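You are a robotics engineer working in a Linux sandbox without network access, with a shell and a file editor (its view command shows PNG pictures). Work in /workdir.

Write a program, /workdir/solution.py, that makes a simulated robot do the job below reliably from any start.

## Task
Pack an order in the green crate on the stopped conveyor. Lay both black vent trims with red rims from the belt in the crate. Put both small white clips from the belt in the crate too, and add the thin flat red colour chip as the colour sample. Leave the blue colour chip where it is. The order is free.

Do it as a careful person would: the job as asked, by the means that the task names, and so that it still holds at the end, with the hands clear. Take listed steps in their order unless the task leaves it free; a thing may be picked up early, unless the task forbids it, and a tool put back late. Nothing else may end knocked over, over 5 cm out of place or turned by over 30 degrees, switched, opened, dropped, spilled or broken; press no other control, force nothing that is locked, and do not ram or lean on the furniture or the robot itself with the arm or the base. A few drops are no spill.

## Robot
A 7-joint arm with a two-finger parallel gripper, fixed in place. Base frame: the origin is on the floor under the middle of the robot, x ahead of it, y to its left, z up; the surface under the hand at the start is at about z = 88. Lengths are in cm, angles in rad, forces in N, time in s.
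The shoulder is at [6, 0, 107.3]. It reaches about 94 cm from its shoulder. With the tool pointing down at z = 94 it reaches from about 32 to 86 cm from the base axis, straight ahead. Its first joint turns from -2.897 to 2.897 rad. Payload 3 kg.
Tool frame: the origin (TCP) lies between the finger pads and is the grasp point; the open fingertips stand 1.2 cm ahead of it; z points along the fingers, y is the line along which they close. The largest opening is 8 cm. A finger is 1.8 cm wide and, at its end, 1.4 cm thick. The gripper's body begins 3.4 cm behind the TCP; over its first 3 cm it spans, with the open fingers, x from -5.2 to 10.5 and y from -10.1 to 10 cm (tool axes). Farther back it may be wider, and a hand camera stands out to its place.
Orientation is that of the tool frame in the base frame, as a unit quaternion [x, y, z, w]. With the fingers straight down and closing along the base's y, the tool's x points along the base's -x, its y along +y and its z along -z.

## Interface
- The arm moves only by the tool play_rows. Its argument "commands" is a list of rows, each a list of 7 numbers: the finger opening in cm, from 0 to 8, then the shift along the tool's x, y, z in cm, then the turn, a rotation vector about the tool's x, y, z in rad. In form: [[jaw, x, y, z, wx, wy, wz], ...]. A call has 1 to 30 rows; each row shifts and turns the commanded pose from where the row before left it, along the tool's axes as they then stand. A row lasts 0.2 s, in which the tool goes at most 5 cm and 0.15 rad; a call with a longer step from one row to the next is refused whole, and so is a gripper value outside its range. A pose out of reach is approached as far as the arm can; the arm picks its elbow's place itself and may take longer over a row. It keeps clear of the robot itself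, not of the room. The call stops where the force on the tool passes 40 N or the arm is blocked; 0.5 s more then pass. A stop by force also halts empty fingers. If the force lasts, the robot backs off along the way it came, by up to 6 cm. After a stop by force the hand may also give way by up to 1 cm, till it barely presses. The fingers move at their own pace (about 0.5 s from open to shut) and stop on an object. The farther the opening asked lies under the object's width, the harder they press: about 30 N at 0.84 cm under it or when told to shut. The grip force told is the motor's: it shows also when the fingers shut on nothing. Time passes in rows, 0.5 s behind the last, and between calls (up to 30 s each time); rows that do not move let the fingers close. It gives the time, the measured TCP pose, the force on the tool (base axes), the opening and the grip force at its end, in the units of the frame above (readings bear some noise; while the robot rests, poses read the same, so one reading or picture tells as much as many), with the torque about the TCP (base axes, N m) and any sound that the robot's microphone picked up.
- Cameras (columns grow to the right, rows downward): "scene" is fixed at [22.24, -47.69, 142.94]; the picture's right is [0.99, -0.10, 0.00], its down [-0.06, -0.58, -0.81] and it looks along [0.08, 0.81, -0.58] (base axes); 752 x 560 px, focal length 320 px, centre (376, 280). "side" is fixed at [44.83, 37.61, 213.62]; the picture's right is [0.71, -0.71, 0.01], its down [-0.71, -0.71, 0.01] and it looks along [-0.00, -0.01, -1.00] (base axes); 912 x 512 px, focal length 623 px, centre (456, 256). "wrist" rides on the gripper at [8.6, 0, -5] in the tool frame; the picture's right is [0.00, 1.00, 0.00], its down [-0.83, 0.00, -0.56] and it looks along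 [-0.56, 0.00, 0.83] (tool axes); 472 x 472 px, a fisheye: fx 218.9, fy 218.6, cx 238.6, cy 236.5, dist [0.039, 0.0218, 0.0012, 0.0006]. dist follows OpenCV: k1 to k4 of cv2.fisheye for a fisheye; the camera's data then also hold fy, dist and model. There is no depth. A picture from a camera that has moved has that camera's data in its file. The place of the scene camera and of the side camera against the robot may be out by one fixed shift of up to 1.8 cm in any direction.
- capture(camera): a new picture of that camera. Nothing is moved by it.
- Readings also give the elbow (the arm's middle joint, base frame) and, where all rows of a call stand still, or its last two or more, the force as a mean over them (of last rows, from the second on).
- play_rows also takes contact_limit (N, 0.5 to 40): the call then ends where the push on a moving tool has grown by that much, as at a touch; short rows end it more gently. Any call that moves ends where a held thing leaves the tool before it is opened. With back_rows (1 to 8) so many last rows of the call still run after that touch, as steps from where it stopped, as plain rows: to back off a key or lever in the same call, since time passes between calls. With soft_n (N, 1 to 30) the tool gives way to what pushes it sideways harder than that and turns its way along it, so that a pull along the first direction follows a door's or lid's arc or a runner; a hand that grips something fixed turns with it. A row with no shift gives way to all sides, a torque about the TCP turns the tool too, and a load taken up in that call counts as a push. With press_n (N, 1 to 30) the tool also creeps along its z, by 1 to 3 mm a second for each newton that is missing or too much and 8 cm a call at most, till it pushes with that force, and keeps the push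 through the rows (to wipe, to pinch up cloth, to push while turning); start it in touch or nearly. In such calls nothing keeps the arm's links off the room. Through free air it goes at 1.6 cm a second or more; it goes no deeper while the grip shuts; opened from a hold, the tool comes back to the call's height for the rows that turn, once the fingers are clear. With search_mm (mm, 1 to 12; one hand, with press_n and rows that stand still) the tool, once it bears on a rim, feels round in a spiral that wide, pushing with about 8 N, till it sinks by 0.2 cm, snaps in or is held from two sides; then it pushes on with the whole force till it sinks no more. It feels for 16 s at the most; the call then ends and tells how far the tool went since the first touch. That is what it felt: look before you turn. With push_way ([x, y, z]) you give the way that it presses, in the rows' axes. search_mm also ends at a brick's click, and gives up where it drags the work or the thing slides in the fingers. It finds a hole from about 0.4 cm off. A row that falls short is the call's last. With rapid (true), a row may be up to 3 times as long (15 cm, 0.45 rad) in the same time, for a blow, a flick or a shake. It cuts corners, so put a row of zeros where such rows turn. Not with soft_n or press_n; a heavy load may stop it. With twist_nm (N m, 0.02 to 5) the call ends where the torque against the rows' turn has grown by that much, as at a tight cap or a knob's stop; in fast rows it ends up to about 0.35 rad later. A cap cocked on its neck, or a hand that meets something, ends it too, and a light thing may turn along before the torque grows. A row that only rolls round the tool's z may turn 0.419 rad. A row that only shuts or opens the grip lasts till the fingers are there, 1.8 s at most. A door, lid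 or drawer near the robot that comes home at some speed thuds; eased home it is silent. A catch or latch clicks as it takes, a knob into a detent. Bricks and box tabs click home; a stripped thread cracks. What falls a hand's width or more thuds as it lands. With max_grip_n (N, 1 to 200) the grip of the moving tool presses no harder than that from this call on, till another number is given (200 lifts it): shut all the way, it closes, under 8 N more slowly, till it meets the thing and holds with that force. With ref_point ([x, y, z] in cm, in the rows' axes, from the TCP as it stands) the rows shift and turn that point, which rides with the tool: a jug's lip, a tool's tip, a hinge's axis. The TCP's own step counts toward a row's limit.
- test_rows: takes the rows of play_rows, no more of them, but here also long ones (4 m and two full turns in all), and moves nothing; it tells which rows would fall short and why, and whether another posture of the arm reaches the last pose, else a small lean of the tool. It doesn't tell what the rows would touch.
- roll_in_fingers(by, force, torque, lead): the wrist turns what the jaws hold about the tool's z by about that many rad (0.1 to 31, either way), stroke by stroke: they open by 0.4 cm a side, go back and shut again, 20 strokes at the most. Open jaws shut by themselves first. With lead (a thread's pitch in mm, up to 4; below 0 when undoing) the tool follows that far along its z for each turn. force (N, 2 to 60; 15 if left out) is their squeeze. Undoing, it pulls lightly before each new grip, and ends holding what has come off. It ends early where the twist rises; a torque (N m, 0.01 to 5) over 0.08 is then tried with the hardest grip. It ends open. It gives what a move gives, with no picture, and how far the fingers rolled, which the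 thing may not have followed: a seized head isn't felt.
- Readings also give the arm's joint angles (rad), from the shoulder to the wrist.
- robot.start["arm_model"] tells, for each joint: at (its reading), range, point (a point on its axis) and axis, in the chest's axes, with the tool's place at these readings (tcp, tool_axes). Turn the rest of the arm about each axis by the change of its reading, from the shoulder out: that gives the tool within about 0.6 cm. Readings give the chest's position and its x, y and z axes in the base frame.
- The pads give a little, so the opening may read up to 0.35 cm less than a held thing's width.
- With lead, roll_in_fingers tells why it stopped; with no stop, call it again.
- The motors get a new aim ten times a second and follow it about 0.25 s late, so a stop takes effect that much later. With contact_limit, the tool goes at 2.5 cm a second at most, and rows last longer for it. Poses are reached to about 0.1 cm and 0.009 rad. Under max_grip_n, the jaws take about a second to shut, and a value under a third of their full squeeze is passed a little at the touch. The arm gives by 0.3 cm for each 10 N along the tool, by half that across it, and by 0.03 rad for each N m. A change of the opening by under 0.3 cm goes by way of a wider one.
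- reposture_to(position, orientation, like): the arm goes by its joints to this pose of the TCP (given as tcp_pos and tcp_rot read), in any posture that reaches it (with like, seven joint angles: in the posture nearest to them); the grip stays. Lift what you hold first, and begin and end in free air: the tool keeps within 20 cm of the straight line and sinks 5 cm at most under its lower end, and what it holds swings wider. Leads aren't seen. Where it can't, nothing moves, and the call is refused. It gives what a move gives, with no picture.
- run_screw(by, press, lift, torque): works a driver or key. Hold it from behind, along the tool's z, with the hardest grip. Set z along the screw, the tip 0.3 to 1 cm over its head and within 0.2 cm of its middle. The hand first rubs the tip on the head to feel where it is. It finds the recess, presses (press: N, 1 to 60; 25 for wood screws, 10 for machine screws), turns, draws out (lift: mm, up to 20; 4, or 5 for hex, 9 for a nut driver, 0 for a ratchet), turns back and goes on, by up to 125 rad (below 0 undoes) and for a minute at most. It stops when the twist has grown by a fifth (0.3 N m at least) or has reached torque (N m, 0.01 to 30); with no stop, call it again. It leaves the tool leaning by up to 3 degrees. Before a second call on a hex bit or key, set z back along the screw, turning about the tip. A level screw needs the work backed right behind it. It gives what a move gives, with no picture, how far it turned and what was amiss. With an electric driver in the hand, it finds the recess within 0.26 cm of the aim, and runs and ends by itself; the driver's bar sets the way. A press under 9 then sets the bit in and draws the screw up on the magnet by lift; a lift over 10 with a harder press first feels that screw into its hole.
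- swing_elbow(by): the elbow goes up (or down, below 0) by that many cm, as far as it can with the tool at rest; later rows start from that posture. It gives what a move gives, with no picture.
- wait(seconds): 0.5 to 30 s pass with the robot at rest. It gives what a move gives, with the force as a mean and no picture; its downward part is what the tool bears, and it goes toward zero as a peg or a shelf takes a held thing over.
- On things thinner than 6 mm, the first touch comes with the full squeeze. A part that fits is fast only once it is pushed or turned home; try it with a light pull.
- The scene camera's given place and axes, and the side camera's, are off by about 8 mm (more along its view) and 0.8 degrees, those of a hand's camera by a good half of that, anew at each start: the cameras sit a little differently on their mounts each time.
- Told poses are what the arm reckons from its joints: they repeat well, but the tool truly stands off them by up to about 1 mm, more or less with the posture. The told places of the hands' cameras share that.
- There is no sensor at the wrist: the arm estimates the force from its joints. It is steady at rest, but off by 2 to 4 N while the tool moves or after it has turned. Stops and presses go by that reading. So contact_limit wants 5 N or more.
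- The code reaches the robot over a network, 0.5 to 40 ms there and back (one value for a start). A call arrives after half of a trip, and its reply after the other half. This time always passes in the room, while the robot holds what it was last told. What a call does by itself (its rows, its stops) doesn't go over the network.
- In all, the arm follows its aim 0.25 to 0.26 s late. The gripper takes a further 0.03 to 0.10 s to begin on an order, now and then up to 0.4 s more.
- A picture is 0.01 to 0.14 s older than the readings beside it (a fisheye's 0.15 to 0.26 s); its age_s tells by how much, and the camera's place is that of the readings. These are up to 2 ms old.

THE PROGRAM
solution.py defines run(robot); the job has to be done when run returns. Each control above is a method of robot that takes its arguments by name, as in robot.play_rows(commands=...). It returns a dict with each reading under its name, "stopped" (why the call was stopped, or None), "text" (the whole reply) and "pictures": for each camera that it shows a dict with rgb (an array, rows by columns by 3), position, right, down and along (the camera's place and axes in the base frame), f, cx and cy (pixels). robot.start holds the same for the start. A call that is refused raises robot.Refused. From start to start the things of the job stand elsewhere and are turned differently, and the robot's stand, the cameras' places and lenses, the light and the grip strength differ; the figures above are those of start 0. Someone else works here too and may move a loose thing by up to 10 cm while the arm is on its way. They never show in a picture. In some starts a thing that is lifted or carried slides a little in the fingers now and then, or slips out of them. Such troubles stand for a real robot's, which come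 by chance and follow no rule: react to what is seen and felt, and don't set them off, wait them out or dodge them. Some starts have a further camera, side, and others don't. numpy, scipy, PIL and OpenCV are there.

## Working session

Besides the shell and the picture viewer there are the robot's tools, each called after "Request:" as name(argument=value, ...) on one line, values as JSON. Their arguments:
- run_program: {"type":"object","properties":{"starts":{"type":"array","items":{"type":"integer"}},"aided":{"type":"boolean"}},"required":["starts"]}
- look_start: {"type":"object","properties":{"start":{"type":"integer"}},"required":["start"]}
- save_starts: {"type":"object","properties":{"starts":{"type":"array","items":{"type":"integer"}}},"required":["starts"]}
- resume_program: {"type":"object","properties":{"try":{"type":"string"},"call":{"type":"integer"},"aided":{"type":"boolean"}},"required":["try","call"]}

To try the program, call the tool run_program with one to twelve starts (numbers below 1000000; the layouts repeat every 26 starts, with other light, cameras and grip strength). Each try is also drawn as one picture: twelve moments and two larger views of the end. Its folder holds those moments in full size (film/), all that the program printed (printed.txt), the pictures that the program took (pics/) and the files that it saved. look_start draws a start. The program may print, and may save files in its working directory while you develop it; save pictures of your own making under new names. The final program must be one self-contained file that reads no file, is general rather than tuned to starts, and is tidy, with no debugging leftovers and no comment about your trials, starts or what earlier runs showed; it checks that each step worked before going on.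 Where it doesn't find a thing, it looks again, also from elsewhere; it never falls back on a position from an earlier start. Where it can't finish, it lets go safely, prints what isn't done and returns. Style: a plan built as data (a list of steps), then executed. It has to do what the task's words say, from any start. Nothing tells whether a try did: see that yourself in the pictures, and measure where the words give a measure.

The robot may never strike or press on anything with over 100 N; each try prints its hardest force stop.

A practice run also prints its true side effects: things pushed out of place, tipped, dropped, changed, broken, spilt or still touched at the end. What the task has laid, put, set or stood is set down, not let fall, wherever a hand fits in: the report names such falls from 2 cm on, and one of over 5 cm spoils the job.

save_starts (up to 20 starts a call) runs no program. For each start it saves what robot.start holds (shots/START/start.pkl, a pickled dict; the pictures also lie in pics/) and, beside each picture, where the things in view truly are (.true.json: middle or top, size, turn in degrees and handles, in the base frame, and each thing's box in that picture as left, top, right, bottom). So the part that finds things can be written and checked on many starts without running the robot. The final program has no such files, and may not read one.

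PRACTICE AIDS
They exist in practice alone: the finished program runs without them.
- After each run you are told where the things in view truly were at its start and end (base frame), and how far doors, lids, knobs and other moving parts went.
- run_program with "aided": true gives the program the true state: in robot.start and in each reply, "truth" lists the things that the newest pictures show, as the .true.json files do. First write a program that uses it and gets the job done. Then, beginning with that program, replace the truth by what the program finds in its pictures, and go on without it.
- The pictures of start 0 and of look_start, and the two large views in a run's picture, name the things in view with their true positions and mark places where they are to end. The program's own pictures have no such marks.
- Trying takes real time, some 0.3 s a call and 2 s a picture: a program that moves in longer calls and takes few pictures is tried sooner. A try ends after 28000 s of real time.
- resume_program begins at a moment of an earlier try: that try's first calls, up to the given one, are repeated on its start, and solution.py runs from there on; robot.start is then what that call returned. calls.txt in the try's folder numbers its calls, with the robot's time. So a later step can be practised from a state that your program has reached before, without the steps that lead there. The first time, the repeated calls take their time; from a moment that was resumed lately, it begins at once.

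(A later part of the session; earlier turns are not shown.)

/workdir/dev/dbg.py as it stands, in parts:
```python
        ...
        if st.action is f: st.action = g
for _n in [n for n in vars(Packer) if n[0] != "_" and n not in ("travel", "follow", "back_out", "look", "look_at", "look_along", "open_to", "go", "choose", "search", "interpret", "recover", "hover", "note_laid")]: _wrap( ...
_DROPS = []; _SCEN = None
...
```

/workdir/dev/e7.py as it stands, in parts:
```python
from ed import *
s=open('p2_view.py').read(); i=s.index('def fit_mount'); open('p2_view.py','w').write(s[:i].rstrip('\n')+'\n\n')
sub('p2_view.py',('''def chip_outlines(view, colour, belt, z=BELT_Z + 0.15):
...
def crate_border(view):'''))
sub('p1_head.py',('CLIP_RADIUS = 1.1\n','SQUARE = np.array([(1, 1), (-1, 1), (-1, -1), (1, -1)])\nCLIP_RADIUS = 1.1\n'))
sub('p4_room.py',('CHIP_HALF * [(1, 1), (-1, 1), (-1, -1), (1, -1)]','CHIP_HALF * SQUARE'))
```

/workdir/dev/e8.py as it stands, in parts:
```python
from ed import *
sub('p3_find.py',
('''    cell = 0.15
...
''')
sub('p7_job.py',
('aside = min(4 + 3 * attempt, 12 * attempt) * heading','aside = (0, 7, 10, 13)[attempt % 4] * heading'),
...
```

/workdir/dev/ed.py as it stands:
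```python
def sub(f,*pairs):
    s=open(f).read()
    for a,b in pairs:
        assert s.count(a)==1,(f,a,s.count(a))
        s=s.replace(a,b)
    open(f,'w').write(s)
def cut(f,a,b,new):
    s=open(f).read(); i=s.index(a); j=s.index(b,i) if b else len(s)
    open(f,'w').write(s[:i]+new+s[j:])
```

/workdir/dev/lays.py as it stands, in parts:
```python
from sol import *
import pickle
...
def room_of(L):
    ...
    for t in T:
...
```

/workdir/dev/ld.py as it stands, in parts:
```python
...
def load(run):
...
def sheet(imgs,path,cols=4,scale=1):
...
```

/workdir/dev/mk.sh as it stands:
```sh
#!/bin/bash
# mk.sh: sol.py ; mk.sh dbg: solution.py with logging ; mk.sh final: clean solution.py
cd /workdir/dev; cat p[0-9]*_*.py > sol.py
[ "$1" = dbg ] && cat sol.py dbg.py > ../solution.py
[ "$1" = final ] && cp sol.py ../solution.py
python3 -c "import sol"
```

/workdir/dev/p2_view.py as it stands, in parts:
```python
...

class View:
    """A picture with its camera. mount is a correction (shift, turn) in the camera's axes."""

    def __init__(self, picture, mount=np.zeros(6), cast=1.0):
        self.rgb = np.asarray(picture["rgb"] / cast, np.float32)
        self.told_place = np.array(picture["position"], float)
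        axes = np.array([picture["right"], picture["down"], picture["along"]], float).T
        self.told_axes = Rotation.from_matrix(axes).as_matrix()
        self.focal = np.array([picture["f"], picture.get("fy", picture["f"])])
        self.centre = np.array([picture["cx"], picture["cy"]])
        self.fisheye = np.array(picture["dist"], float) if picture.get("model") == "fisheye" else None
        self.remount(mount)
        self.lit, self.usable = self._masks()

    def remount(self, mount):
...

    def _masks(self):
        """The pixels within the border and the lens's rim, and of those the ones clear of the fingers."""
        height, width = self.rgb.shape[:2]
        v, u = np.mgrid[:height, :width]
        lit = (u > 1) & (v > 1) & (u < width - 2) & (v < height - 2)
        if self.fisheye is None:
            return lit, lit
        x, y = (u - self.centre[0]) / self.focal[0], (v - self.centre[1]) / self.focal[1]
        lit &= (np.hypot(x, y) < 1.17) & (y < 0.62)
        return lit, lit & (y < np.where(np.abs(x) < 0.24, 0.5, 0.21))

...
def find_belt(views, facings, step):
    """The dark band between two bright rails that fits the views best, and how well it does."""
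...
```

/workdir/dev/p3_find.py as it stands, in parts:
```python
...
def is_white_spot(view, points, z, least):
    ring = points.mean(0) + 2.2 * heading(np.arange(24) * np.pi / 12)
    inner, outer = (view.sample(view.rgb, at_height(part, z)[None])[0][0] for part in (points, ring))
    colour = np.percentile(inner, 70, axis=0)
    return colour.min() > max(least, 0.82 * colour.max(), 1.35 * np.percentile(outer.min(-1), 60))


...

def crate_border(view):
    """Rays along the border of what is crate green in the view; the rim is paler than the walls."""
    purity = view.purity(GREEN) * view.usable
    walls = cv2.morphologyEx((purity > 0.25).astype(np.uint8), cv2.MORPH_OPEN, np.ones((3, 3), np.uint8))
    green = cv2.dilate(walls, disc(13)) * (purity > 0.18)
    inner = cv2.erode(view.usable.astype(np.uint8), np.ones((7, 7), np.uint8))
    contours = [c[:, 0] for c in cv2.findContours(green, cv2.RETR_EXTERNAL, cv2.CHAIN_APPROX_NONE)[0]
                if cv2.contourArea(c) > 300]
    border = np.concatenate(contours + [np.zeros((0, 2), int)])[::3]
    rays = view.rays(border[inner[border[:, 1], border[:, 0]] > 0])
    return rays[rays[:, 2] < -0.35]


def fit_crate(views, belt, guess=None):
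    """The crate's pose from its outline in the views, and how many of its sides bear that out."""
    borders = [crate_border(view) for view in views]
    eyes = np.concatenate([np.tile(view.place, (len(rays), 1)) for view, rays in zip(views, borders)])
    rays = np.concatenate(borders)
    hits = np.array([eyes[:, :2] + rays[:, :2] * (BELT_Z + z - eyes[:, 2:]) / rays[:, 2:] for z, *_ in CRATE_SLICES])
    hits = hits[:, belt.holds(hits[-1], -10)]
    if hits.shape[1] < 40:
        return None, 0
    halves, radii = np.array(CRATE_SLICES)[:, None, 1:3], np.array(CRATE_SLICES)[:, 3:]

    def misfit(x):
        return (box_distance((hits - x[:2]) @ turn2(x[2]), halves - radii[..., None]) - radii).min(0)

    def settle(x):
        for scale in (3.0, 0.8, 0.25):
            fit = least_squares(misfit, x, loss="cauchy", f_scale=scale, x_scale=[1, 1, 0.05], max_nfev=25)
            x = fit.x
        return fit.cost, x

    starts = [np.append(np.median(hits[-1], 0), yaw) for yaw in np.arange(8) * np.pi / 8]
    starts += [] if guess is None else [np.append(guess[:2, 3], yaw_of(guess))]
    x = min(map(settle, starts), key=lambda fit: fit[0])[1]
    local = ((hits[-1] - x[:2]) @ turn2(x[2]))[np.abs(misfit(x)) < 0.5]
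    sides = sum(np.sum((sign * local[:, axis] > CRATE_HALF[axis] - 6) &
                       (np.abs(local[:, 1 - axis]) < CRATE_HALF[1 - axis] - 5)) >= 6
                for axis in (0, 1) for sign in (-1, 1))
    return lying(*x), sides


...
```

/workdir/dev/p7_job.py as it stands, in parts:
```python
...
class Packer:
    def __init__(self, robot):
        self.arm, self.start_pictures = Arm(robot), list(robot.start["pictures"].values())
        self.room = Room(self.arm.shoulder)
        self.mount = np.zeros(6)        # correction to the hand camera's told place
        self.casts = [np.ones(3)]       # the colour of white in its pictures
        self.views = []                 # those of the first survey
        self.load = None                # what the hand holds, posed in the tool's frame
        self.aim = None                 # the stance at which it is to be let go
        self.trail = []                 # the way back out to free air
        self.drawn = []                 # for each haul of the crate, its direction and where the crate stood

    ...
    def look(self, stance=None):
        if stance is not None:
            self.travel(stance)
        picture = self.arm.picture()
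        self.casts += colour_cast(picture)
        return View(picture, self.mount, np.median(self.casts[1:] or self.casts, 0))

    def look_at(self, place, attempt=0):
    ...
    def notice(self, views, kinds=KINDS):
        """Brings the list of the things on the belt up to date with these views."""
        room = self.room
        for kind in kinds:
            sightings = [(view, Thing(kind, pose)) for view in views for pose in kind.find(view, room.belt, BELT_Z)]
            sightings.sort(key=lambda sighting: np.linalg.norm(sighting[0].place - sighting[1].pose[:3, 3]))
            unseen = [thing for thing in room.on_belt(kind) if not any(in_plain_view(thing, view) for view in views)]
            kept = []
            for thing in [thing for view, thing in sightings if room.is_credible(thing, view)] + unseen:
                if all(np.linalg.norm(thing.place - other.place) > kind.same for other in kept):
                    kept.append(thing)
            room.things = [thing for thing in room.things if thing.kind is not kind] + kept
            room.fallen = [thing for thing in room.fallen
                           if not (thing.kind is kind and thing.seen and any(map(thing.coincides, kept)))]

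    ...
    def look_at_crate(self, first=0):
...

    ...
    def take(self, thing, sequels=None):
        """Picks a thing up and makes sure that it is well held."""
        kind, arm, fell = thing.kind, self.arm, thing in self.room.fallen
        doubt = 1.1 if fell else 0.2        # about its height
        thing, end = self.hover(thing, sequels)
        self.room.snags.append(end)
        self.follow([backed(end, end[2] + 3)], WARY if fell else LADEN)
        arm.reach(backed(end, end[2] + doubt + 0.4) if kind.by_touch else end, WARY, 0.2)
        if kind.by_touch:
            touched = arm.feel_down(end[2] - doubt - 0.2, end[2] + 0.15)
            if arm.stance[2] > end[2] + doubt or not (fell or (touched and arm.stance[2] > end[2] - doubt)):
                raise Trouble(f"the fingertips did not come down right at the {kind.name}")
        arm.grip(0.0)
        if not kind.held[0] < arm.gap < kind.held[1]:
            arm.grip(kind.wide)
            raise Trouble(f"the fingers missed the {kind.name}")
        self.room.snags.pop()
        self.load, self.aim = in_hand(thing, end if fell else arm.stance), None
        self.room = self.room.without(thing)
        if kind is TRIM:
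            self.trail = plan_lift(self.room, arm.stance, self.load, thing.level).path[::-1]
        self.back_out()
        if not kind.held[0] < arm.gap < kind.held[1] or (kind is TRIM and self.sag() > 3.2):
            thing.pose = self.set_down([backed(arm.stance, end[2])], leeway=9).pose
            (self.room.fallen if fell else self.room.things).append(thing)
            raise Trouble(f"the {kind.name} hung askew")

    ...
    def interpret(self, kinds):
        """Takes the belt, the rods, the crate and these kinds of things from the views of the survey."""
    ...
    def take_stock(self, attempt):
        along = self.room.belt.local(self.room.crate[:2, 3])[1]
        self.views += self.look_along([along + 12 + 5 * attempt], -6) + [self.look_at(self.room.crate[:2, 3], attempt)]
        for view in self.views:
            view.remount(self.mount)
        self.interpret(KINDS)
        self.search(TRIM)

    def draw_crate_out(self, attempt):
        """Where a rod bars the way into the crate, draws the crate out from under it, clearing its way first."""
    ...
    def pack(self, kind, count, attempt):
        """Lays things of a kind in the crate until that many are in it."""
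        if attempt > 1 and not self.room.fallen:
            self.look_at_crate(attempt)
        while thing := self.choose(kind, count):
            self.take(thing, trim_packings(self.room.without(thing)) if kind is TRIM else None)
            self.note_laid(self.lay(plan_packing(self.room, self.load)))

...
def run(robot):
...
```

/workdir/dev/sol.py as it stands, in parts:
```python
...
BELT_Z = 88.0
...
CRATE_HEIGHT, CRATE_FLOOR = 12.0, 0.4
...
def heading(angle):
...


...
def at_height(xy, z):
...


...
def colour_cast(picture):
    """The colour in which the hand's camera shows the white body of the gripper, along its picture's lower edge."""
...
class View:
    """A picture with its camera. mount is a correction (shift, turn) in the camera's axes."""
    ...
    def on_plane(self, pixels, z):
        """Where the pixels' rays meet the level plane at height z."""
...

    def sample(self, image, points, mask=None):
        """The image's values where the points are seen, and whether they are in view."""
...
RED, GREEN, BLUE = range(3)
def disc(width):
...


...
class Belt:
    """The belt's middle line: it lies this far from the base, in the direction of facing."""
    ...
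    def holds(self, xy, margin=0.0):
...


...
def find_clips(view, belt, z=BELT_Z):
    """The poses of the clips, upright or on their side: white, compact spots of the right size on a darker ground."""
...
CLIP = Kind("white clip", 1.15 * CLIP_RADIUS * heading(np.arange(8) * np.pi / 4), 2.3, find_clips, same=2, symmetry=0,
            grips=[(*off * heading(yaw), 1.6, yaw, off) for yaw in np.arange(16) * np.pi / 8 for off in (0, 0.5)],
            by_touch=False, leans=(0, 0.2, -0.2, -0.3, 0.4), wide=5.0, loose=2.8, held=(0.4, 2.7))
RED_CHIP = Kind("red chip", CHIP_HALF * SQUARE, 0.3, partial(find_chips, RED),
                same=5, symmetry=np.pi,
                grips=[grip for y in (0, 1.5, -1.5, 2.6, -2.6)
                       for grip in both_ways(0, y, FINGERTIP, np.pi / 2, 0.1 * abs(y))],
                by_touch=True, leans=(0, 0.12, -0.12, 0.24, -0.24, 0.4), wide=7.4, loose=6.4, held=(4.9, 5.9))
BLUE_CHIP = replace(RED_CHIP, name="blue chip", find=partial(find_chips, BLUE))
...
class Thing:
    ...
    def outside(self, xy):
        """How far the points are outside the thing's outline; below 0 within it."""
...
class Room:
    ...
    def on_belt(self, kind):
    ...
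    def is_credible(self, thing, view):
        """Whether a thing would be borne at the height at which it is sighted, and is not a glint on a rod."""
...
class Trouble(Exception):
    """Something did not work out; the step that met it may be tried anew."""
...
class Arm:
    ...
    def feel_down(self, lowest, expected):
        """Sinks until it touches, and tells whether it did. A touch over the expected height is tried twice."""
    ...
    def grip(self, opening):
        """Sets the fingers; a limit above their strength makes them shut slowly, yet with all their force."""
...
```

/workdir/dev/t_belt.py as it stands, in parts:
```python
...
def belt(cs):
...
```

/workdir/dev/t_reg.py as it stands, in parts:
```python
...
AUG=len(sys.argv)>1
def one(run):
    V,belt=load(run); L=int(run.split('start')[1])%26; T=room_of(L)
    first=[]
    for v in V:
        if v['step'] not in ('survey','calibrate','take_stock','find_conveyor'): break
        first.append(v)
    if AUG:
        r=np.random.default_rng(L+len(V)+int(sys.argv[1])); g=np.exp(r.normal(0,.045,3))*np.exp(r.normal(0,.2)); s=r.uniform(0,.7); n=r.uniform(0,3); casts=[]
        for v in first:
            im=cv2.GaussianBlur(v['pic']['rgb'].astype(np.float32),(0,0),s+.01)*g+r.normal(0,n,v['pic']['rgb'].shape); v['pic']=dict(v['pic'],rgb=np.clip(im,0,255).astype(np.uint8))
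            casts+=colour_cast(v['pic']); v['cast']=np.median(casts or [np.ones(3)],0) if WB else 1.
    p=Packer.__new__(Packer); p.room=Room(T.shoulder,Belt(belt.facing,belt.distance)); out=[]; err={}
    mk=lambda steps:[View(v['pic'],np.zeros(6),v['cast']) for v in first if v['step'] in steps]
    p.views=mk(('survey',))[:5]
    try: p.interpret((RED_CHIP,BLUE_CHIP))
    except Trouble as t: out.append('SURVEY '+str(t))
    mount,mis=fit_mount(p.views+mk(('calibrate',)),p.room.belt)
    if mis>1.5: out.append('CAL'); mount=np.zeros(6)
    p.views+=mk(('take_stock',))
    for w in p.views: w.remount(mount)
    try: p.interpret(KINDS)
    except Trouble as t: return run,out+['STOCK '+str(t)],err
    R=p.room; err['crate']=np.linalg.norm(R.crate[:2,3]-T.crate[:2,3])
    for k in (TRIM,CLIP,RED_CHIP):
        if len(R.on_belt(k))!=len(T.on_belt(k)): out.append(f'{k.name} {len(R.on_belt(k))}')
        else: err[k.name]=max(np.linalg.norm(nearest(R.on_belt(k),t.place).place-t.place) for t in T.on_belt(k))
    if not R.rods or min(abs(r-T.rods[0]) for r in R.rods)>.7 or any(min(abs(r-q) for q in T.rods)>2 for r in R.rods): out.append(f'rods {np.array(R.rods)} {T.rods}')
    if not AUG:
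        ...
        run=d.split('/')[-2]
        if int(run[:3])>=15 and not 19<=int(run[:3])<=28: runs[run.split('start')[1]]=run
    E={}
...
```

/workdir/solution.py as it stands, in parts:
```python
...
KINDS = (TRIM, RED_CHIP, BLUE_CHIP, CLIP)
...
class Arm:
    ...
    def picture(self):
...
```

View /workdir/dev/s.png

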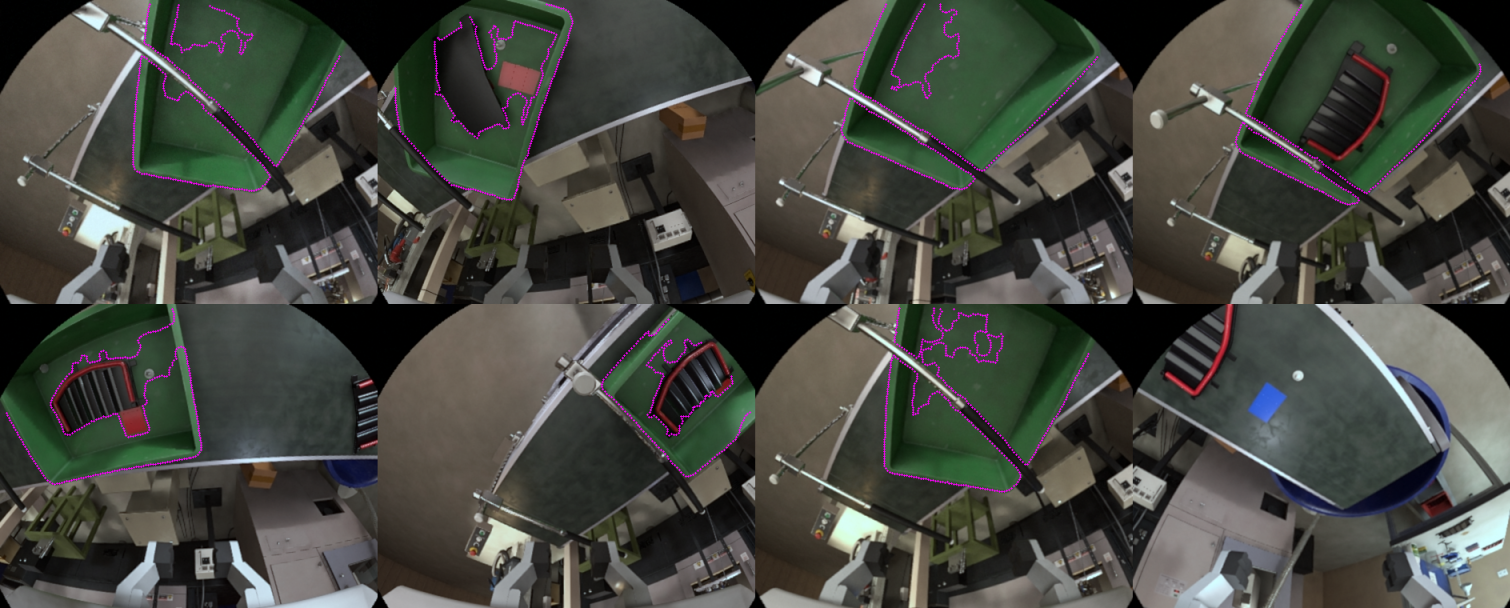

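```bash
cd /workdir/dev; python3 - <<'E'
from ed import *
cut('p3_find.py','def crate_border(','def fit_crate(','''def crate_border(view, belt):
    """Rays along the convex outline of what is crate green in the view; the rim is paler than the walls."""
    purity = view.purity(GREEN) * view.usable
    walls = cv2.morphologyEx((purity > 0.25).astype(np.uint8), cv2.MORPH_OPEN, np.ones((3, 3), np.uint8))
    green = cv2.dilate(walls, disc(13)) * (purity > 0.18)
    inner = cv2.erode(view.usable.astype(np.uint8), np.ones((7, 7), np.uint8))
    contours = [c[:, 0] for c in cv2.findContours(green, cv2.RETR_EXTERNAL, cv2.CHAIN_APPROX_NONE)[0]
                if cv2.contourArea(c) > 300]
    border = np.concatenate(contours + [np.zeros((0, 2), int)])[::3]
    rays, spots = view.rays(border), view.on_plane(border, BELT_Z + CRATE_HEIGHT).astype(np.float32)
    good = (rays[:, 2] < -0.35) & belt.holds(spots, -10)
    if good.any():
        hull = cv2.convexHull(spots[good])
        good &= [cv2.pointPolygonTest(hull, spot, True) < 1.2 for spot in spots.tolist()]
    return rays[good & (inner[border[:, 1], border[:, 0]] > 0)]


''')
sub('p3_find.py',('borders = [crate_border(view) for view in views]','borders = [crate_border(view, belt) for view in views]'),
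 ('''    hits = hits[:, belt.holds(hits[-1], -10)]
    if hits.shape[1] < 40:''','''    if len(rays) < 40:'''))
E
./mk.sh; time python3 t_cratef.py
```

```text
415 accepted 395 look_at_crate 182 of them accepted 171 err [0.21 0.43 0.66]
('029_start182', 63, 'look_at_crate', np.int64(3)) [ 0.6  2.3 29.3]
real	0m49.955s
user	1m30.378s
sys	0m7.070s
```

```bash
cd /workdir/dev; python3 - <<'E'
from ed import *
sub('p7_job.py',
('''            kept = []
            for thing in [thing for view, thing in sightings if room.is_credible(thing, view)] + unseen:
''','''            glossy, kept = room.on_belt(RED_CHIP) + room.on_belt(BLUE_CHIP) if kind is CLIP else [], []
            seen = [thing for view, thing in sightings
                    if room.is_credible(thing, view) and all(chip.outside(thing.place) > 0 for chip in glossy)]
            for thing in seen + unseen:
'''),
('''                raise Trouble(f"the fingertips did not come down right at the {kind.name}")
        arm.grip(0.0)
''','''                raise Trouble(f"the fingertips did not come down right at the {kind.name}")
        elif thing.level > BELT_Z + 1:      # on a trim, a clip sinks in between the louvres
            arm.feel_down(end[2] - 0.65, end[2])
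        arm.grip(0.0)
'''),
('''            self.look_at_crate(attempt)
        while thing''','''            self.look_at_crate(attempt)
            self.draw_crate_out(attempt)
        while thing'''))
E
./mk.sh; sed -i 's/^def one(run):/cv2.setNumThreads(1)\ndef one(run):/' t_reg.py; time python3 t_reg.py
```

```text
017_start138 ['SURVEY the crate is not clearly seen']
031_start1004 ['white clip 1']
41 {'crate': [0.14, 0.29, 0.38], 'vent trim': [0.24, 0.41, 0.59], 'white clip': [0.23, 0.36, 0.54], 'red chip': [0.18, 0.31, 0.5]}
real	8m2.011s
user	15m34.560s
sys	0m6.723s
```

```bash
cd /workdir/dev; cat > t_x.py <<'E'
from ld import *
from lays import room_of
V,belt=load('017_start138'); print([(v['step'],np.round(v['p']).tolist()) for v in V[:8]])
V,belt=load('031_start1004'); T=room_of(1004%26); print([t.place for t in T.on_belt(CLIP)]); imgs=[]
for i,v in enumerate(V[:12]):
    w=v['view']; print(i,v['step'],[p[:2,3].round(1).tolist() for p in find_clips(w,belt)])
    if v['step']=='survey': imgs.append(np.clip(w.rgb,0,255)[:380])
sheet(imgs[:6],'s.png',3,.9)
E
python3 t_x.py; grep -E '^(!!|>> (take|survey|lay))' ../runs/031_start1004/log.txt | cut -c1-120
```

```text
[('survey', [9.0, 72.0, 125.0]), ('survey', [30.0, 61.0, 125.0]), ('survey', [54.0, 43.0, 125.0]), ('survey', [70.0, 21.0, 125.0]), ('survey', [79.0, 3.0, 125.0]), ('calibrate', [52.0, 54.0, 106.0]), ('calibrate', [52.0, 56.0, 110.0]), ('calibrate', [49.0, 56.0, 105.0])]
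[array([51.3, 32.1]), array([43. , 58.3])]
0 survey []
1 survey []
2 survey [[51.2, 32.2]]
3 survey []
4 survey []
5 calibrate [[51.2, 32.2]]
6 calibrate [[51.2, 32.1]]
7 calibrate [[51.0, 32.3]]
8 calibrate [[51.0, 32.2]]
9 take_stock []
10 take_stock []
11 sight [[51.1, 32.4]]
>> survey cpu2 0
>> take_stock cpu15 0
>> take cpu29 white clip[51.08 32.25] None
>> lay cpu35 m1.52 [ 51.93 -13.49  90.11   4.71   0.  ] 2.8
>> take cpu36 white clip[42.88 58.37] None
>> lay cpu40 m0.68 [ 46.44 -17.5   90.     6.28   0.  ] 2.8
>> take cpu41 red chip[60.69 28.75] None
>> lay cpu45 m1.10 [ 60.9  -21.15  89.6    3.14   0.  ] 2.8
>> take cpu46 vent trim[53.89 13.15]
>> lay cpu48 m1.50 [ 55.26 -18.04  90.23   3.2    0.  ] 2.8
>> take cpu51 vent trim[55.79 43.96]
>> lay cpu52 m1.50 [ 55.4  -18.14  92.17   3.2    0.  ] 2.8
```

View /workdir/dev/s.png

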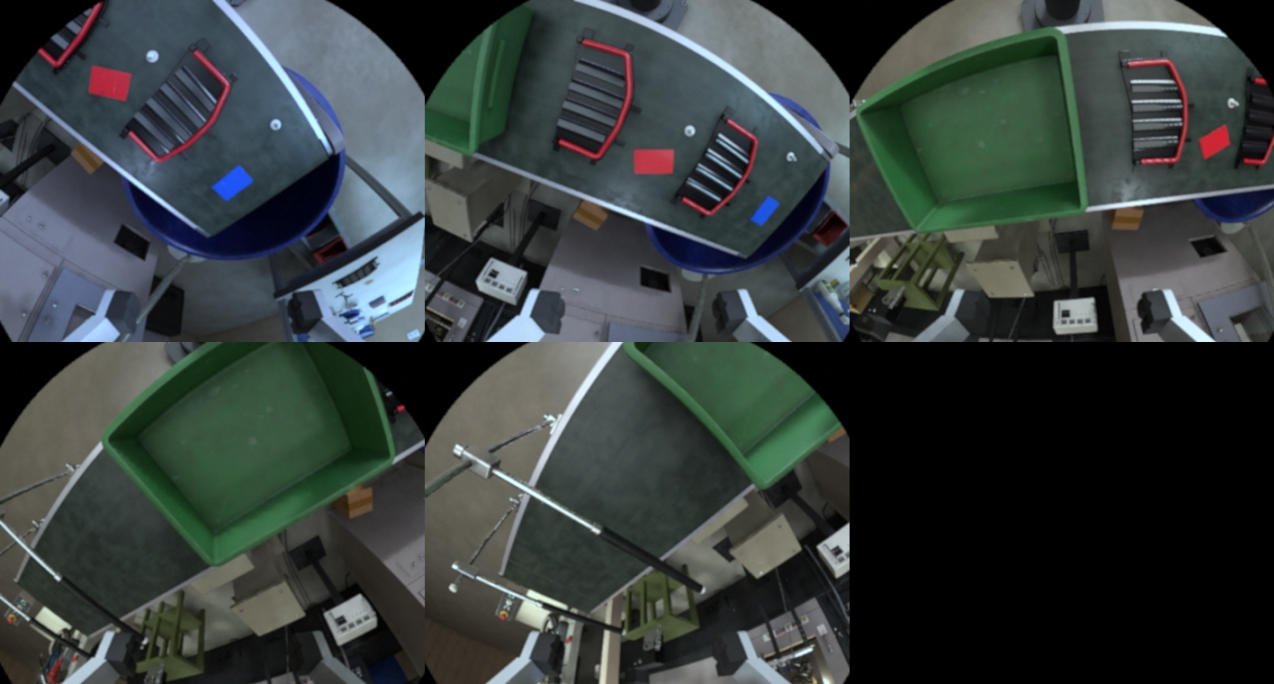

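```bash
cd /workdir/dev; cat > t_x.py <<'E'
from sol import *
import pickle,glob
np.set_printoptions(precision=2,suppress=True,linewidth=220)
for d in sorted(glob.glob('/workdir/runs/03[012]_start*/data.pkl')):
    D=pickle.load(open(d,'rb')); belt=Belt(*D['belt']); C=[]; K=[]; B=[]
    for v in D['views'][:14]:
        c=colour_cast(v['pic']); C.append(c[0] if c else [np.nan]*3)
    C=np.array(C)
    for v in D['views'][:11]:
        w=View(v['pic'],D['mount'],np.nanmedian(C,0))
        for p in find_clips(w,belt):
            pts=p[:2,3]+.6*heading(np.arange(8)*np.pi/4); c=np.percentile(w.sample(w.rgb,at_height(pts,88.4)[None])[0][0],70,axis=0); K.append(c/c[1])
    print(d.split('/')[-2][4:],'R',C[:6,0],'B',C[:6,2],'med5',np.nanmedian(C[:5],0)[::2],'med',np.nanmedian(C,0)[::2],'clip',np.median(K,0)[::2] if K else None)
E
python3 t_x.py
```

```text
start200 R [1.13 1.16 1.09 1.08 1.09 1.07] B [0.97 0.95 1.06 1.07 1.06 1.07] med5 [1.09 1.06] med [1.15 0.97] clip [0.95 1.02]
start201 R [1.15 1.12 1.17 1.21 1.17 1.13] B [0.99 1.   0.96 0.89 0.94 1.  ] med5 [1.17 0.96] med [1.17 0.96] clip [0.96 0.99]
start203 R [1.19 1.2  1.16 1.12 1.13 1.12] B [0.95 0.95 1.01 1.04 1.04 1.04] med5 [1.16 1.01] med [1.18 0.97] clip [0.93 1.01]
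start205 R [1.15 1.13 1.13 1.2  1.16 1.13] B [0.96 0.97 0.97 0.88 0.9  0.97] med5 [1.15 0.96] med [1.16 0.93] clip [0.98 1.  ]
start1000 R [1.17 1.19 1.08 1.08 1.09 1.07] B [0.93 0.93 1.   1.01 1.01 1.  ] med5 [1.09 1.  ] med [1.17 0.94] clip [0.95 1.03]
start1001 R [1.05 1.03 1.07 1.12 1.08 1.08] B [1.03 1.04 1.01 0.95 0.98 1.04] med5 [1.07 1.01] med [1.09 0.98] clip [0.96 1.  ]
start1002 R [1.09 1.07 1.08 1.14 1.11 1.07] B [1.06 1.06 1.06 0.98 1.01 1.06] med5 [1.09 1.06] med [1.11 1.02] clip [0.99 0.98]
start1003 R [1.12 1.15 1.1  1.06 1.07 1.08] B [1.01 1.   1.05 1.07 1.08 1.07] med5 [1.1  1.05] med [1.11 1.03] clip [0.99 0.99]
start1004 R [1.22 1.12 1.12 1.12 1.12 1.12] B [0.83 1.   0.99 0.97 0.95 0.98] med5 [1.12 0.97] med [1.12 0.97] clip [0.92 1.03]
start1005 R [1.11 1.11 1.12 1.2  1.18 1.13] B [0.99 0.99 0.99 0.93 0.94 0.99] med5 [1.12 0.99] med [1.18 0.94] clip [0.95 1.02]
start1006 R [1.16 1.16 1.13 1.1  1.1  1.08] B [1.   0.99 1.06 1.1  1.09 1.09] med5 [1.13 1.06] med [1.15 1.  ] clip [0.95 1.02]
start1007 R [1.12 1.14 1.08 1.07 1.09 1.06] B [0.92 0.91 0.96 0.98 0.97 0.97] med5 [1.09 0.96] med [1.13 0.92] clip [0.94 1.02]
start1008 R [1.1  1.15 1.09 1.08 1.08 1.08] B [1.01 0.98 1.06 1.07 1.07 1.05] med5 [1.09 1.06] med [1.11 1.02] clip [0.99 0.99]
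start1009 R [1.1  1.11 1.14 1.19 1.14 1.1 ] B [1.04 1.04 1.01 0.94 0.95 1.04] med5 [1.14 1.01] med [1.14 0.98] clip [0.95 1.01]
start1010 R [1.17 1.18 1.11 1.15 1.17 1.08] B [0.92 0.94 0.98 0.99 0.95 0.95] med5 [1.17 0.95] med [1.17 0.93] clip [0.94 1.02]
start1011 R [1.21 1.22 1.23 1.22 1.39 1.17] B [0.88 0.88 0.89 0.89 0.73 0.89] med5 [1.22 0.88] med [1.22 0.88] clip [0.91 1.03]
start208 R [1.06 1.07 1.01 1.01 1.02 1.  ] B [0.99 0.97 1.07 1.07 1.07 1.07] med5 [1.02 1.07] med [1.06 1.01] clip [0.97 1.  ]
start209 R [1.05 1.05 1.06 1.12 1.07 1.05] B [1.07 1.08 1.06 0.99 1.01 1.08] med5 [1.06 1.06] med [1.08 1.01] clip [0.98 1.  ]
start210 R [1.09 1.16 1.08 1.05 1.08 1.06] B [0.98 0.96 1.03 1.05 1.03 1.05] med5 [1.08 1.03] med [1.09 0.99] clip [0.99 0.99]
start211 R [1.11 1.1  1.12 1.18 1.14 1.1 ] B [0.99 1.   0.97 0.89 0.95 1.  ] med5 [1.12 0.97] med [1.11 0.98] clip [1.   0.96]
start213 R [1.15 1.12 1.16 1.19 1.16 1.14] B [1.01 1.02 0.99 0.92 0.97 1.02] med5 [1.16 0.99] med [1.16 1.  ] clip [0.96 0.97]
start214 R [1.13 1.21 1.12 1.09 1.12 1.07] B [0.98 0.92 0.99 1.02 1.   1.02] med5 [1.12 0.99] med [1.13 0.99] clip [0.97 0.99]
start215 R [1.12 1.1  1.15 1.21 1.18 1.15] B [0.98 0.99 0.95 0.89 0.92 0.96] med5 [1.15 0.95] med [1.18 0.94] clip [0.96 1.  ]
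start217 R [1.21  nan 1.24 1.31 1.23 1.24] B [0.96  nan 0.94 0.89 0.93 0.93] med5 [1.24 0.94] med [1.23 0.94] clip [0.96 0.98]
```

```bash
cd /workdir/dev; python3 - <<'E'
from ed import *
sub('p2_view.py' if 'class View' in open('p2_view.py').read() else 'p1_head.py',
('''        self.rgb = np.asarray(picture["rgb"] / cast, np.float32)
''','''        self.raw = np.asarray(picture["rgb"])
'''),
('''        self.remount(mount)
        self.lit''','''        self.remount(mount)
        self.balance(cast)
        self.lit'''),
('''    def _masks(self):''','''    def balance(self, cast):
        self.rgb = (self.raw / cast).astype(np.float32)

    def _masks(self):'''),
('mount is a correction (shift, turn) in the camera\'s axes."""','mount is a correction (shift, turn) in its axes; cast is how it shows white."""'))
sub('p3_find.py',('0.82 * colour.max()','0.77 * colour.max()'))
sub('p7_job.py',
('''        self.casts = [np.ones(3)]       # the colour of white in its pictures
''','''        self.casts = []                 # the colour of white in each of its pictures
'''),
('''        return View(picture, self.mount, np.median(self.casts[1:] or self.casts, 0))
''','''        return View(picture, self.mount, self.cast())

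    def cast(self):
        return np.median(self.casts or [np.ones(3)], 0)
'''),
('''        room = self.room
        room.belt = find_belt(self.views''','''        room = self.room
        for view in self.views:
            view.remount(self.mount)
            view.balance(self.cast())
        room.belt = find_belt(self.views'''),
('''        for view in self.views:
            view.remount(self.mount)
        self.interpret(KINDS)''','''        self.interpret(KINDS)'''))
sub('dbg.py',('"hover", "note_laid")','"hover", "note_laid", "cast")'))
sub('t_reg.py',("p.views=mk(('survey',))[:5]","p.views=mk(('survey',))[:5]; p.mount=np.zeros(6); p.casts=sum([colour_cast(v['pic']) for v in first[:5]],[])"),
("    for w in p.views: w.remount(mount)\n","    p.mount=mount; p.casts=sum([colour_cast(v['pic']) for v in first],[])\n"),
("int(run[:3])>=15","int(run[:3])>=18"))
E
./mk.sh dbg; cat >> ../solution.py <<'E'
_SCEN = lambda r: [("clip", 0, -r.uniform(1.5, 3)), ("clip", 1, r.uniform(25, 45)), ("chip", 0, r.choice([-2.0, r.uniform(0, 25)]))]
E
(nohup python3 t_reg.py 1 > reg1.txt 2>&1 &)
```

```text
(no output)
```

Request:
run_program(starts=[209,210,211,214,217,218,220,222], aided=true)

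```text
start 209: the program ran to its end; ended at 592 s after 242 calls; force stops 7, the hardest at 51 N; side effects: none; picture: runs/033_start209/film.png
truly, at the start (base frame, cm): white trim clip middle [55.3, 28.3, 89.1], turned 5.0 degrees; green crate middle [62.2, -36.3, 94.0], turned -137.0 degrees; white trim clip middle [48.0, 54.6, 89.1], turned -90.0 degrees; red colour chip middle [63.3, 24.8, 88.1], turned 70.0 degrees; red-rimmed vent trim middle [56.6, 40.6, 89.0], turned 83.0 degrees; good crate top [62.2, -36.3, 88.4], turned -137.0 degrees; red-rimmed vent trim middle [59.0, 9.4, 89.0], turned -90.0 degrees
truly, at the end (base frame, cm): white trim clip middle [73.0, -36.5, 89.1], turned 169.0 degrees; green crate middle [62.6, -36.4, 94.0], turned -137.0 degrees; white trim clip middle [68.7, -41.2, 89.5], turned -126.0 degrees; red colour chip middle [59.2, -29.6, 88.6], turned 44.0 degrees; red-rimmed vent trim middle [59.9, -39.1, 91.6], turned 134.0 degrees; good crate top [62.6, -36.4, 88.4], turned -137.0 degrees; red-rimmed vent trim middle [58.3, -39.8, 89.6], turned 134.0 degrees
truly, parts that move: conveyor speed dial turns from 0 (shut) to 270 (open) degrees: 135 at the start, 135 to 135 on the way, 135 at the end; conveyor ramp dial turns from 0 (shut) to 270 (open) degrees: 100 at the start, 100 to 100 on the way, 100 at the end; conveyor direction switch turns from -20 (shut) to 20 (open) degrees: -20 at the start, -20 to -20 on the way, -20 at the end
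[('clip', 0, -1.865927573739061), ('clip', 1, 31.16157240586317), ('chip', 0, np.float64(-2.0))]
put both clips in the crate: the arm was stopped (stopped in row 16: the held thing left the tool)
put both clips in the crate: the fingers missed the white clip
put both clips in the crate: test drop
add the red chip: test drop
lay both vent trims in the crate: the vent trim has slipped
lay both vent trims in the crate: the arm was stopped (stopped in row 5: the force on the tool passed its limit at 49 N (the readings are from after the stop))
lay both vent trims in the crate: the arm was stopped (stopped in row 3: the force on the tool passed its limit at 40 N (the readings are from after the stop))
lay both vent trims in the crate: the arm was stopped (stopped in row 4: the force on the tool passed its limit at 45 N (the readings are from after the stop))
lay both vent trims in the crate: the arm was stopped (stopped in row 4: the force on the tool passed its limit at 51 N (the readings are from after the stop))
lay both vent trims in the crate: the arm was stopped (stopped in row 5: the force on the tool passed its limit at 40 N (the readings are from after the stop))
lay both vent trims in the crate: the arm was stopped (stopped in row 4: the force on the tool passed its limit at 40 N (the readings are from after the stop))
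lay both vent trims in the crate: the vent trim cannot be reached
lay both vent trims in the crate: the vent trim cannot be reached
lay both vent trims in the crate: the vent trim cannot be reached
lay both vent trims in the crate: the vent trim cannot be reached
Not done: 1 of 2 vent trim(s) not seen laid in the crate; a vent trim lies as it fell
real 898 cpu 106

start 210: the program ran to its end; ended at 526 s after 243 calls; force stops 0; side effects: none; picture: runs/033_start210/film.png
truly, at the start (base frame, cm): white trim clip middle [38.7, -7.5, 89.1], turned -114.0 degrees; green crate middle [50.5, -50.3, 94.0], turned 97.0 degrees; white trim clip middle [43.1, 20.0, 89.1], turned -129.0 degrees; red colour chip middle [48.8, 2.0, 88.1], turned 74.0 degrees; red-rimmed vent trim middle [62.3, 19.9, 89.0], turned -79.0 degrees; good crate top [50.5, -50.3, 88.4], turned 97.0 degrees; red-rimmed vent trim middle [57.9, -13.7, 89.0], turned 98.0 degrees
truly, at the end (base frame, cm): white trim clip middle [52.8, -53.4, 92.6], turned 14.0 degrees; green crate middle [50.1, -50.7, 94.0], turned 95.0 degrees; white trim clip middle [46.2, -39.7, 89.5], turned 27.0 degrees; red colour chip middle [52.6, -40.6, 88.5], turned -176.0 degrees; red-rimmed vent trim middle [53.8, -54.4, 91.5], turned -176.0 degrees; good crate top [50.1, -50.7, 88.4], turned 95.0 degrees; red-rimmed vent trim middle [53.9, -54.2, 89.5], turned -176.0 degrees
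truly, parts that move: conveyor ramp dial turns from 0 (shut) to 270 (open) degrees: 100 at the start, 100 to 100 on the way, 100 at the end; conveyor speed dial turns from 0 (shut) to 270 (open) degrees: 135 at the start, 135 to 135 on the way, 135 at the end
[('clip', 0, -1.950076197153666), ('clip', 1, 30.390258537778404), ('chip', 0, np.float64(-2.0))]
put both clips in the crate: test drop
put both clips in the crate: the fallen white clip is not seen
put both clips in the crate: the fallen white clip is not seen
put both clips in the crate: the fallen white clip is not seen
put both clips in the crate: the fallen white clip is not seen
put both clips in the crate: the fallen white clip is not seen
add the red chip: test drop
add the red chip: there is no room for the red chip
make up what is missing: test drop
The order is packed.
real 812 cpu 73

start 211: the program ran to its end; ended at 544 s after 284 calls; force stops 0; side effects: none; picture: runs/033_start211/film.png
truly, at the start (base frame, cm): white trim clip middle [60.2, 25.3, 89.1], turned -148.0 degrees; green crate middle [68.2, -14.3, 94.0], turned 180.0 degrees; white trim clip middle [53.0, 57.6, 89.1], turned -90.0 degrees; red colour chip middle [80.6, 43.8, 88.1], turned -36.0 degrees; red-rimmed vent trim middle [59.4, 42.9, 89.0], turned 104.0 degrees; good crate top [68.2, -14.3, 88.4], turned 180.0 degrees; red-rimmed vent trim middle [64.0, 12.4, 89.0], turned -90.0 degrees
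truly, at the end (base frame, cm): white trim clip middle [70.7, -7.6, 89.5], turned 76.0 degrees; green crate middle [68.1, -14.8, 94.0], turned 179.0 degrees; white trim clip middle [32.6, 50.2, 0.7], turned 11.0 degrees; red colour chip middle [58.6, -12.8, 91.9], turned 163.0 degrees; red-rimmed vent trim middle [64.3, -17.6, 89.4], turned -92.0 degrees; good crate top [68.1, -14.8, 88.4], turned 179.0 degrees; red-rimmed vent trim middle [64.2, -17.5, 91.4], turned 88.0 degrees
truly, parts that move: conveyor ramp dial turns from 0 (shut) to 270 (open) degrees: 100 at the start, 100 to 100 on the way, 100 at the end; conveyor speed dial turns from 0 (shut) to 270 (open) degrees: 135 at the start, 135 to 135 on the way, 135 at the end; conveyor power switch turns from -12 (shut) to 12 (open) degrees: -12 at the start, -12 to -12 on the way, -12 at the end; conveyor run switch turns from -20 (shut) to 20 (open) degrees: 20 at the start, 20 to 20 on the way, 20 at the end; conveyor direction switch turns from -20 (shut) to 20 (open) degrees: -20 at the start, -20 to -20 on the way, -20 at the end
[('clip', 0, -2.998387773347993), ('clip', 1, 27.712937450921338), ('chip', 0, np.float64(22.922843077804963))]
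put both clips in the crate: test drop
put both clips in the crate: test drop
put both clips in the crate: the fallen white clip is not seen
put both clips in the crate: the fallen white clip is not seen
put both clips in the crate: the fallen white clip is not seen
put both clips in the crate: the fallen white clip is not seen
put both clips in the crate: the fallen white clip is not seen
add the red chip: test drop
add the red chip: the fallen red chip is not seen
add the red chip: the fingers missed the red chip
add the red chip: the fingers missed the red chip
add the red chip: the fallen red chip is not seen
add the red chip: the fallen red chip is not seen
make up what is missing: no white clip is seen on the belt
make up what is missing: no red chip is seen on the belt
make up what is missing: no white clip is seen on the belt
make up what is missing: no white clip is seen on the belt
make up what is missing: no red chip is seen on the belt
make up what is missing: no white clip is seen on the belt
Could not make up what is missing.
Not done: 1 of 2 white clip(s) not seen laid in the crate; 1 of 1 red chip(s) not seen laid in the crate
real 877 cpu 99

start 214: the program ran to its end; ended at 1520 s after 642 calls; force stops 0; side effects: none; picture: runs/033_start214/film.png
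truly, at the start (base frame, cm): white trim clip middle [41.2, 2.7, 89.1], turned 78.0 degrees; green crate middle [43.4, -58.2, 94.0], turned -124.0 degrees; white trim clip middle [41.3, 35.1, 89.1], turned 28.0 degrees; red colour chip middle [34.8, 7.1, 88.1], turned 21.0 degrees; red-rimmed vent trim middle [40.9, 22.8, 89.0], turned -93.0 degrees; good crate top [43.4, -58.2, 88.4], turned -124.0 degrees; red-rimmed vent trim middle [34.0, -13.8, 89.0], turned -109.0 degrees
truly, at the end (base frame, cm): white trim clip middle [51.1, -43.7, 89.5], turned -121.0 degrees; green crate middle [43.6, -58.1, 94.0], turned -124.0 degrees; white trim clip middle [57.9, -50.2, 89.5], turned 12.0 degrees; red colour chip middle [37.7, -20.2, 88.1], turned 0.0 degrees; red-rimmed vent trim middle [39.3, -60.4, 89.4], turned -35.0 degrees; good crate top [43.6, -58.1, 88.4], turned -124.0 degrees; red-rimmed vent trim middle [45.7, -55.0, 91.4], turned -35.0 degrees
truly, parts that move: conveyor ramp dial turns from 0 (shut) to 270 (open) degrees: 100 at the start, 100 to 100 on the way, 100 at the end; conveyor speed dial turns from 0 (shut) to 270 (open) degrees: 135 at the start, 135 to 135 on the way, 135 at the end; conveyor power switch turns from -12 (shut) to 12 (open) degrees: -12 at the start, -12 to -12 on the way, -12 at the end
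[('clip', 0, -2.023917934420882), ('clip', 1, 39.86961997093465), ('chip', 0, np.float64(22.15414165797811))]
put both clips in the crate: test drop
put both clips in the crate: test drop
add the red chip: test drop
add the red chip: the red chip cannot be reached
add the red chip: the red chip cannot be reached
add the red chip: the red chip cannot be reached
add the red chip: the red chip cannot be reached
add the red chip: the red chip cannot be reached
add the red chip: the red chip cannot be reached
add the red chip: the red chip cannot be reached
add the red chip: the red chip cannot be reached
add the red chip: the red chip cannot be reached
Could not add the red chip.
lay both vent trims in the crate: the vent trim has slipped
lay both vent trims in the crate: the vent trim's place is not clear
lay both vent trims in the crate: the vent trim's place is not clear
lay both vent trims in the crate: the vent trim's place is not clear
lay both vent trims in the crate: the vent trim's place is not clear
lay both vent trims in the crate: the vent trim's place is not clear
make up what is missing: there is no room for the red chip
make up what is missing: there is no room for the red chip
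make up what is missing: there is no room for the red chip
make up what is missing: there is no room for the red chip
make up what is missing: there is no room for the red chip
make up what is missing: there is no room for the red chip
Could not make up what is missing.
Not done: 1 of 1 red chip(s) not seen laid in the crate; 1 of 2 vent trim(s) not seen laid in the crate; a vent trim lies as it fell
real 2040 cpu 256

start 217: the program ran to its end; ended at 461 s after 178 calls; force stops 0; side effects: none; picture: runs/033_start217/film.png
truly, at the start (base frame, cm): white trim clip middle [31.9, 40.0, 89.1], turned 161.0 degrees; green crate middle [77.1, 1.8, 94.0], turned 87.0 degrees; white trim clip middle [7.2, 62.9, 89.1], turned 103.0 degrees; red colour chip middle [44.8, 54.5, 88.1], turned -132.0 degrees; red-rimmed vent trim middle [22.5, 53.1, 89.0], turned 137.0 degrees; good crate top [77.1, 1.8, 88.4], turned 87.0 degrees; red-rimmed vent trim middle [49.5, 34.3, 89.0], turned 133.0 degrees
truly, at the end (base frame, cm): white trim clip middle [75.9, 14.0, 89.5], turned -86.0 degrees; green crate middle [77.1, 1.8, 94.0], turned 87.0 degrees; white trim clip middle [79.9, 13.6, 89.5], turned -96.0 degrees; red colour chip middle [70.0, 9.4, 88.5], turned -92.0 degrees; red-rimmed vent trim middle [74.1, -1.7, 91.5], turned 177.0 degrees; good crate top [77.1, 1.8, 88.4], turned 87.0 degrees; red-rimmed vent trim middle [74.1, -1.7, 89.5], turned 178.0 degrees
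truly, parts that move: conveyor speed dial turns from 0 (shut) to 270 (open) degrees: 135 at the start, 135 to 135 on the way, 135 at the end; conveyor ramp dial turns from 0 (shut) to 270 (open) degrees: 100 at the start, 100 to 100 on the way, 100 at the end; conveyor power switch turns from -12 (shut) to 12 (open) degrees: -12 at the start, -12 to -12 on the way, -12 at the end
[('clip', 0, -1.911276915578867), ('clip', 1, 26.08952616051447), ('chip', 0, np.float64(-2.0))]
put both clips in the crate: test drop
put both clips in the crate: test drop
add the red chip: test drop
The order is packed.
real 746 cpu 56

start 218: the program ran to its end; ended at 468 s after 199 calls; force stops 0; side effects: none; picture: runs/033_start218/film.png
truly, at the start (base frame, cm): white trim clip middle [33.9, 20.0, 89.1], turned 92.0 degrees; green crate middle [77.5, 2.3, 94.0], turned 127.0 degrees; white trim clip middle [21.1, 35.6, 89.1], turned -3.0 degrees; red colour chip middle [55.2, 46.1, 88.1], turned -133.0 degrees; red-rimmed vent trim middle [34.0, 57.2, 89.0], turned 122.0 degrees; good crate top [77.5, 2.3, 88.4], turned 127.0 degrees; red-rimmed vent trim middle [42.6, 34.2, 89.0], turned 136.0 degrees
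truly, at the end (base frame, cm): white trim clip middle [68.6, 10.9, 89.1], turned 179.0 degrees; green crate middle [77.1, 2.6, 94.0], turned 127.0 degrees; white trim clip middle [72.2, 13.5, 89.5], turned 175.0 degrees; red colour chip middle [70.6, 0.9, 88.5], turned -61.0 degrees; red-rimmed vent trim middle [81.4, 0.9, 91.5], turned 38.0 degrees; good crate top [77.1, 2.6, 88.4], turned 127.0 degrees; red-rimmed vent trim middle [81.8, 1.3, 89.5], turned -145.0 degrees
[('clip', 0, -2.2470535502042113), ('clip', 1, 28.881528110310416), ('chip', 0, np.float64(-2.0))]
put both clips in the crate: test drop
put both clips in the crate: test drop
add the red chip: test drop
add the red chip: the arm was stopped (stopped in row 13: the held thing left the tool)
The order is packed.
real 742 cpu 65

start 220: the program ran to its end; ended at 665 s after 280 calls; force stops 0; side effects: none; picture: runs/033_start220/film.png
truly, at the start (base frame, cm): white trim clip middle [34.2, 49.0, 89.1], turned 144.0 degrees; green crate middle [76.6, 6.7, 94.0], turned 131.0 degrees; white trim clip middle [-0.2, 75.6, 89.1], turned -72.0 degrees; red colour chip middle [41.5, 61.2, 88.1], turned 91.0 degrees; red-rimmed vent trim middle [21.6, 64.4, 89.0], turned -48.0 degrees; good crate top [76.6, 6.7, 88.4], turned 131.0 degrees; red-rimmed vent trim middle [42.1, 41.4, 89.0], turned -45.0 degrees
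truly, at the end (base frame, cm): white trim clip middle [66.4, 14.4, 89.5], turned 52.0 degrees; green crate middle [74.9, 5.9, 94.0], turned 127.0 degrees; white trim clip middle [70.0, 17.0, 89.5], turned 142.0 degrees; red colour chip middle [64.8, 7.5, 88.6], turned 126.0 degrees; red-rimmed vent trim middle [79.4, 4.3, 91.4], turned -145.0 degrees; good crate top [74.9, 5.9, 88.4], turned 127.0 degrees; red-rimmed vent trim middle [79.7, 4.6, 89.4], turned -144.0 degrees
[('clip', 0, -1.8781832719084601), ('clip', 1, 43.5473333656372), ('chip', 0, np.float64(17.6075881187658))]
put both clips in the crate: test drop
put both clips in the crate: test drop
add the red chip: test drop
add the red chip: there is no room for the red chip
The order is packed.
real 948 cpu 82

start 222: the program ran to its end; ended at 425 s after 184 calls; force stops 0; side effects: none; picture: runs/033_start222/film.png
truly, at the start (base frame, cm): white trim clip middle [23.1, 38.8, 89.1], turned 139.0 degrees; green crate middle [72.1, 14.1, 94.0], turned -97.0 degrees; white trim clip middle [12.8, 68.7, 89.1], turned -140.0 degrees; red colour chip middle [36.4, 50.3, 88.1], turned 141.0 degrees; red-rimmed vent trim middle [24.1, 62.0, 89.0], turned -48.0 degrees; good crate top [72.1, 14.1, 88.4], turned -97.0 degrees; red-rimmed vent trim middle [50.9, 44.5, 89.0], turned 128.0 degrees
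truly, at the end (base frame, cm): white trim clip middle [65.2, 18.1, 89.5], turned 5.0 degrees; green crate middle [72.4, 14.1, 94.0], turned -96.0 degrees; white trim clip middle [65.5, 10.4, 89.1], turned -56.0 degrees; red colour chip middle [79.5, 18.1, 88.5], turned 86.0 degrees; red-rimmed vent trim middle [74.9, 10.1, 91.5], turned 174.0 degrees; good crate top [72.4, 14.1, 88.4], turned -96.0 degrees; red-rimmed vent trim middle [75.4, 9.9, 89.6], turned 175.0 degrees
truly, parts that move: conveyor speed dial turns from 0 (shut) to 270 (open) degrees: 135 at the start, 135 to 135 on the way, 135 at the end; conveyor ramp dial turns from 0 (shut) to 270 (open) degrees: 100 at the start, 100 to 100 on the way, 100 at the end
[('clip', 0, -2.7992881437122734), ('clip', 1, 31.454852792593307), ('chip', 0, np.float64(19.09665693014016))]
put both clips in the crate: test drop
put both clips in the crate: test drop
add the red chip: test drop
add the red chip: the red chip has slipped
The order is packed.
real 673 cpu 55
```

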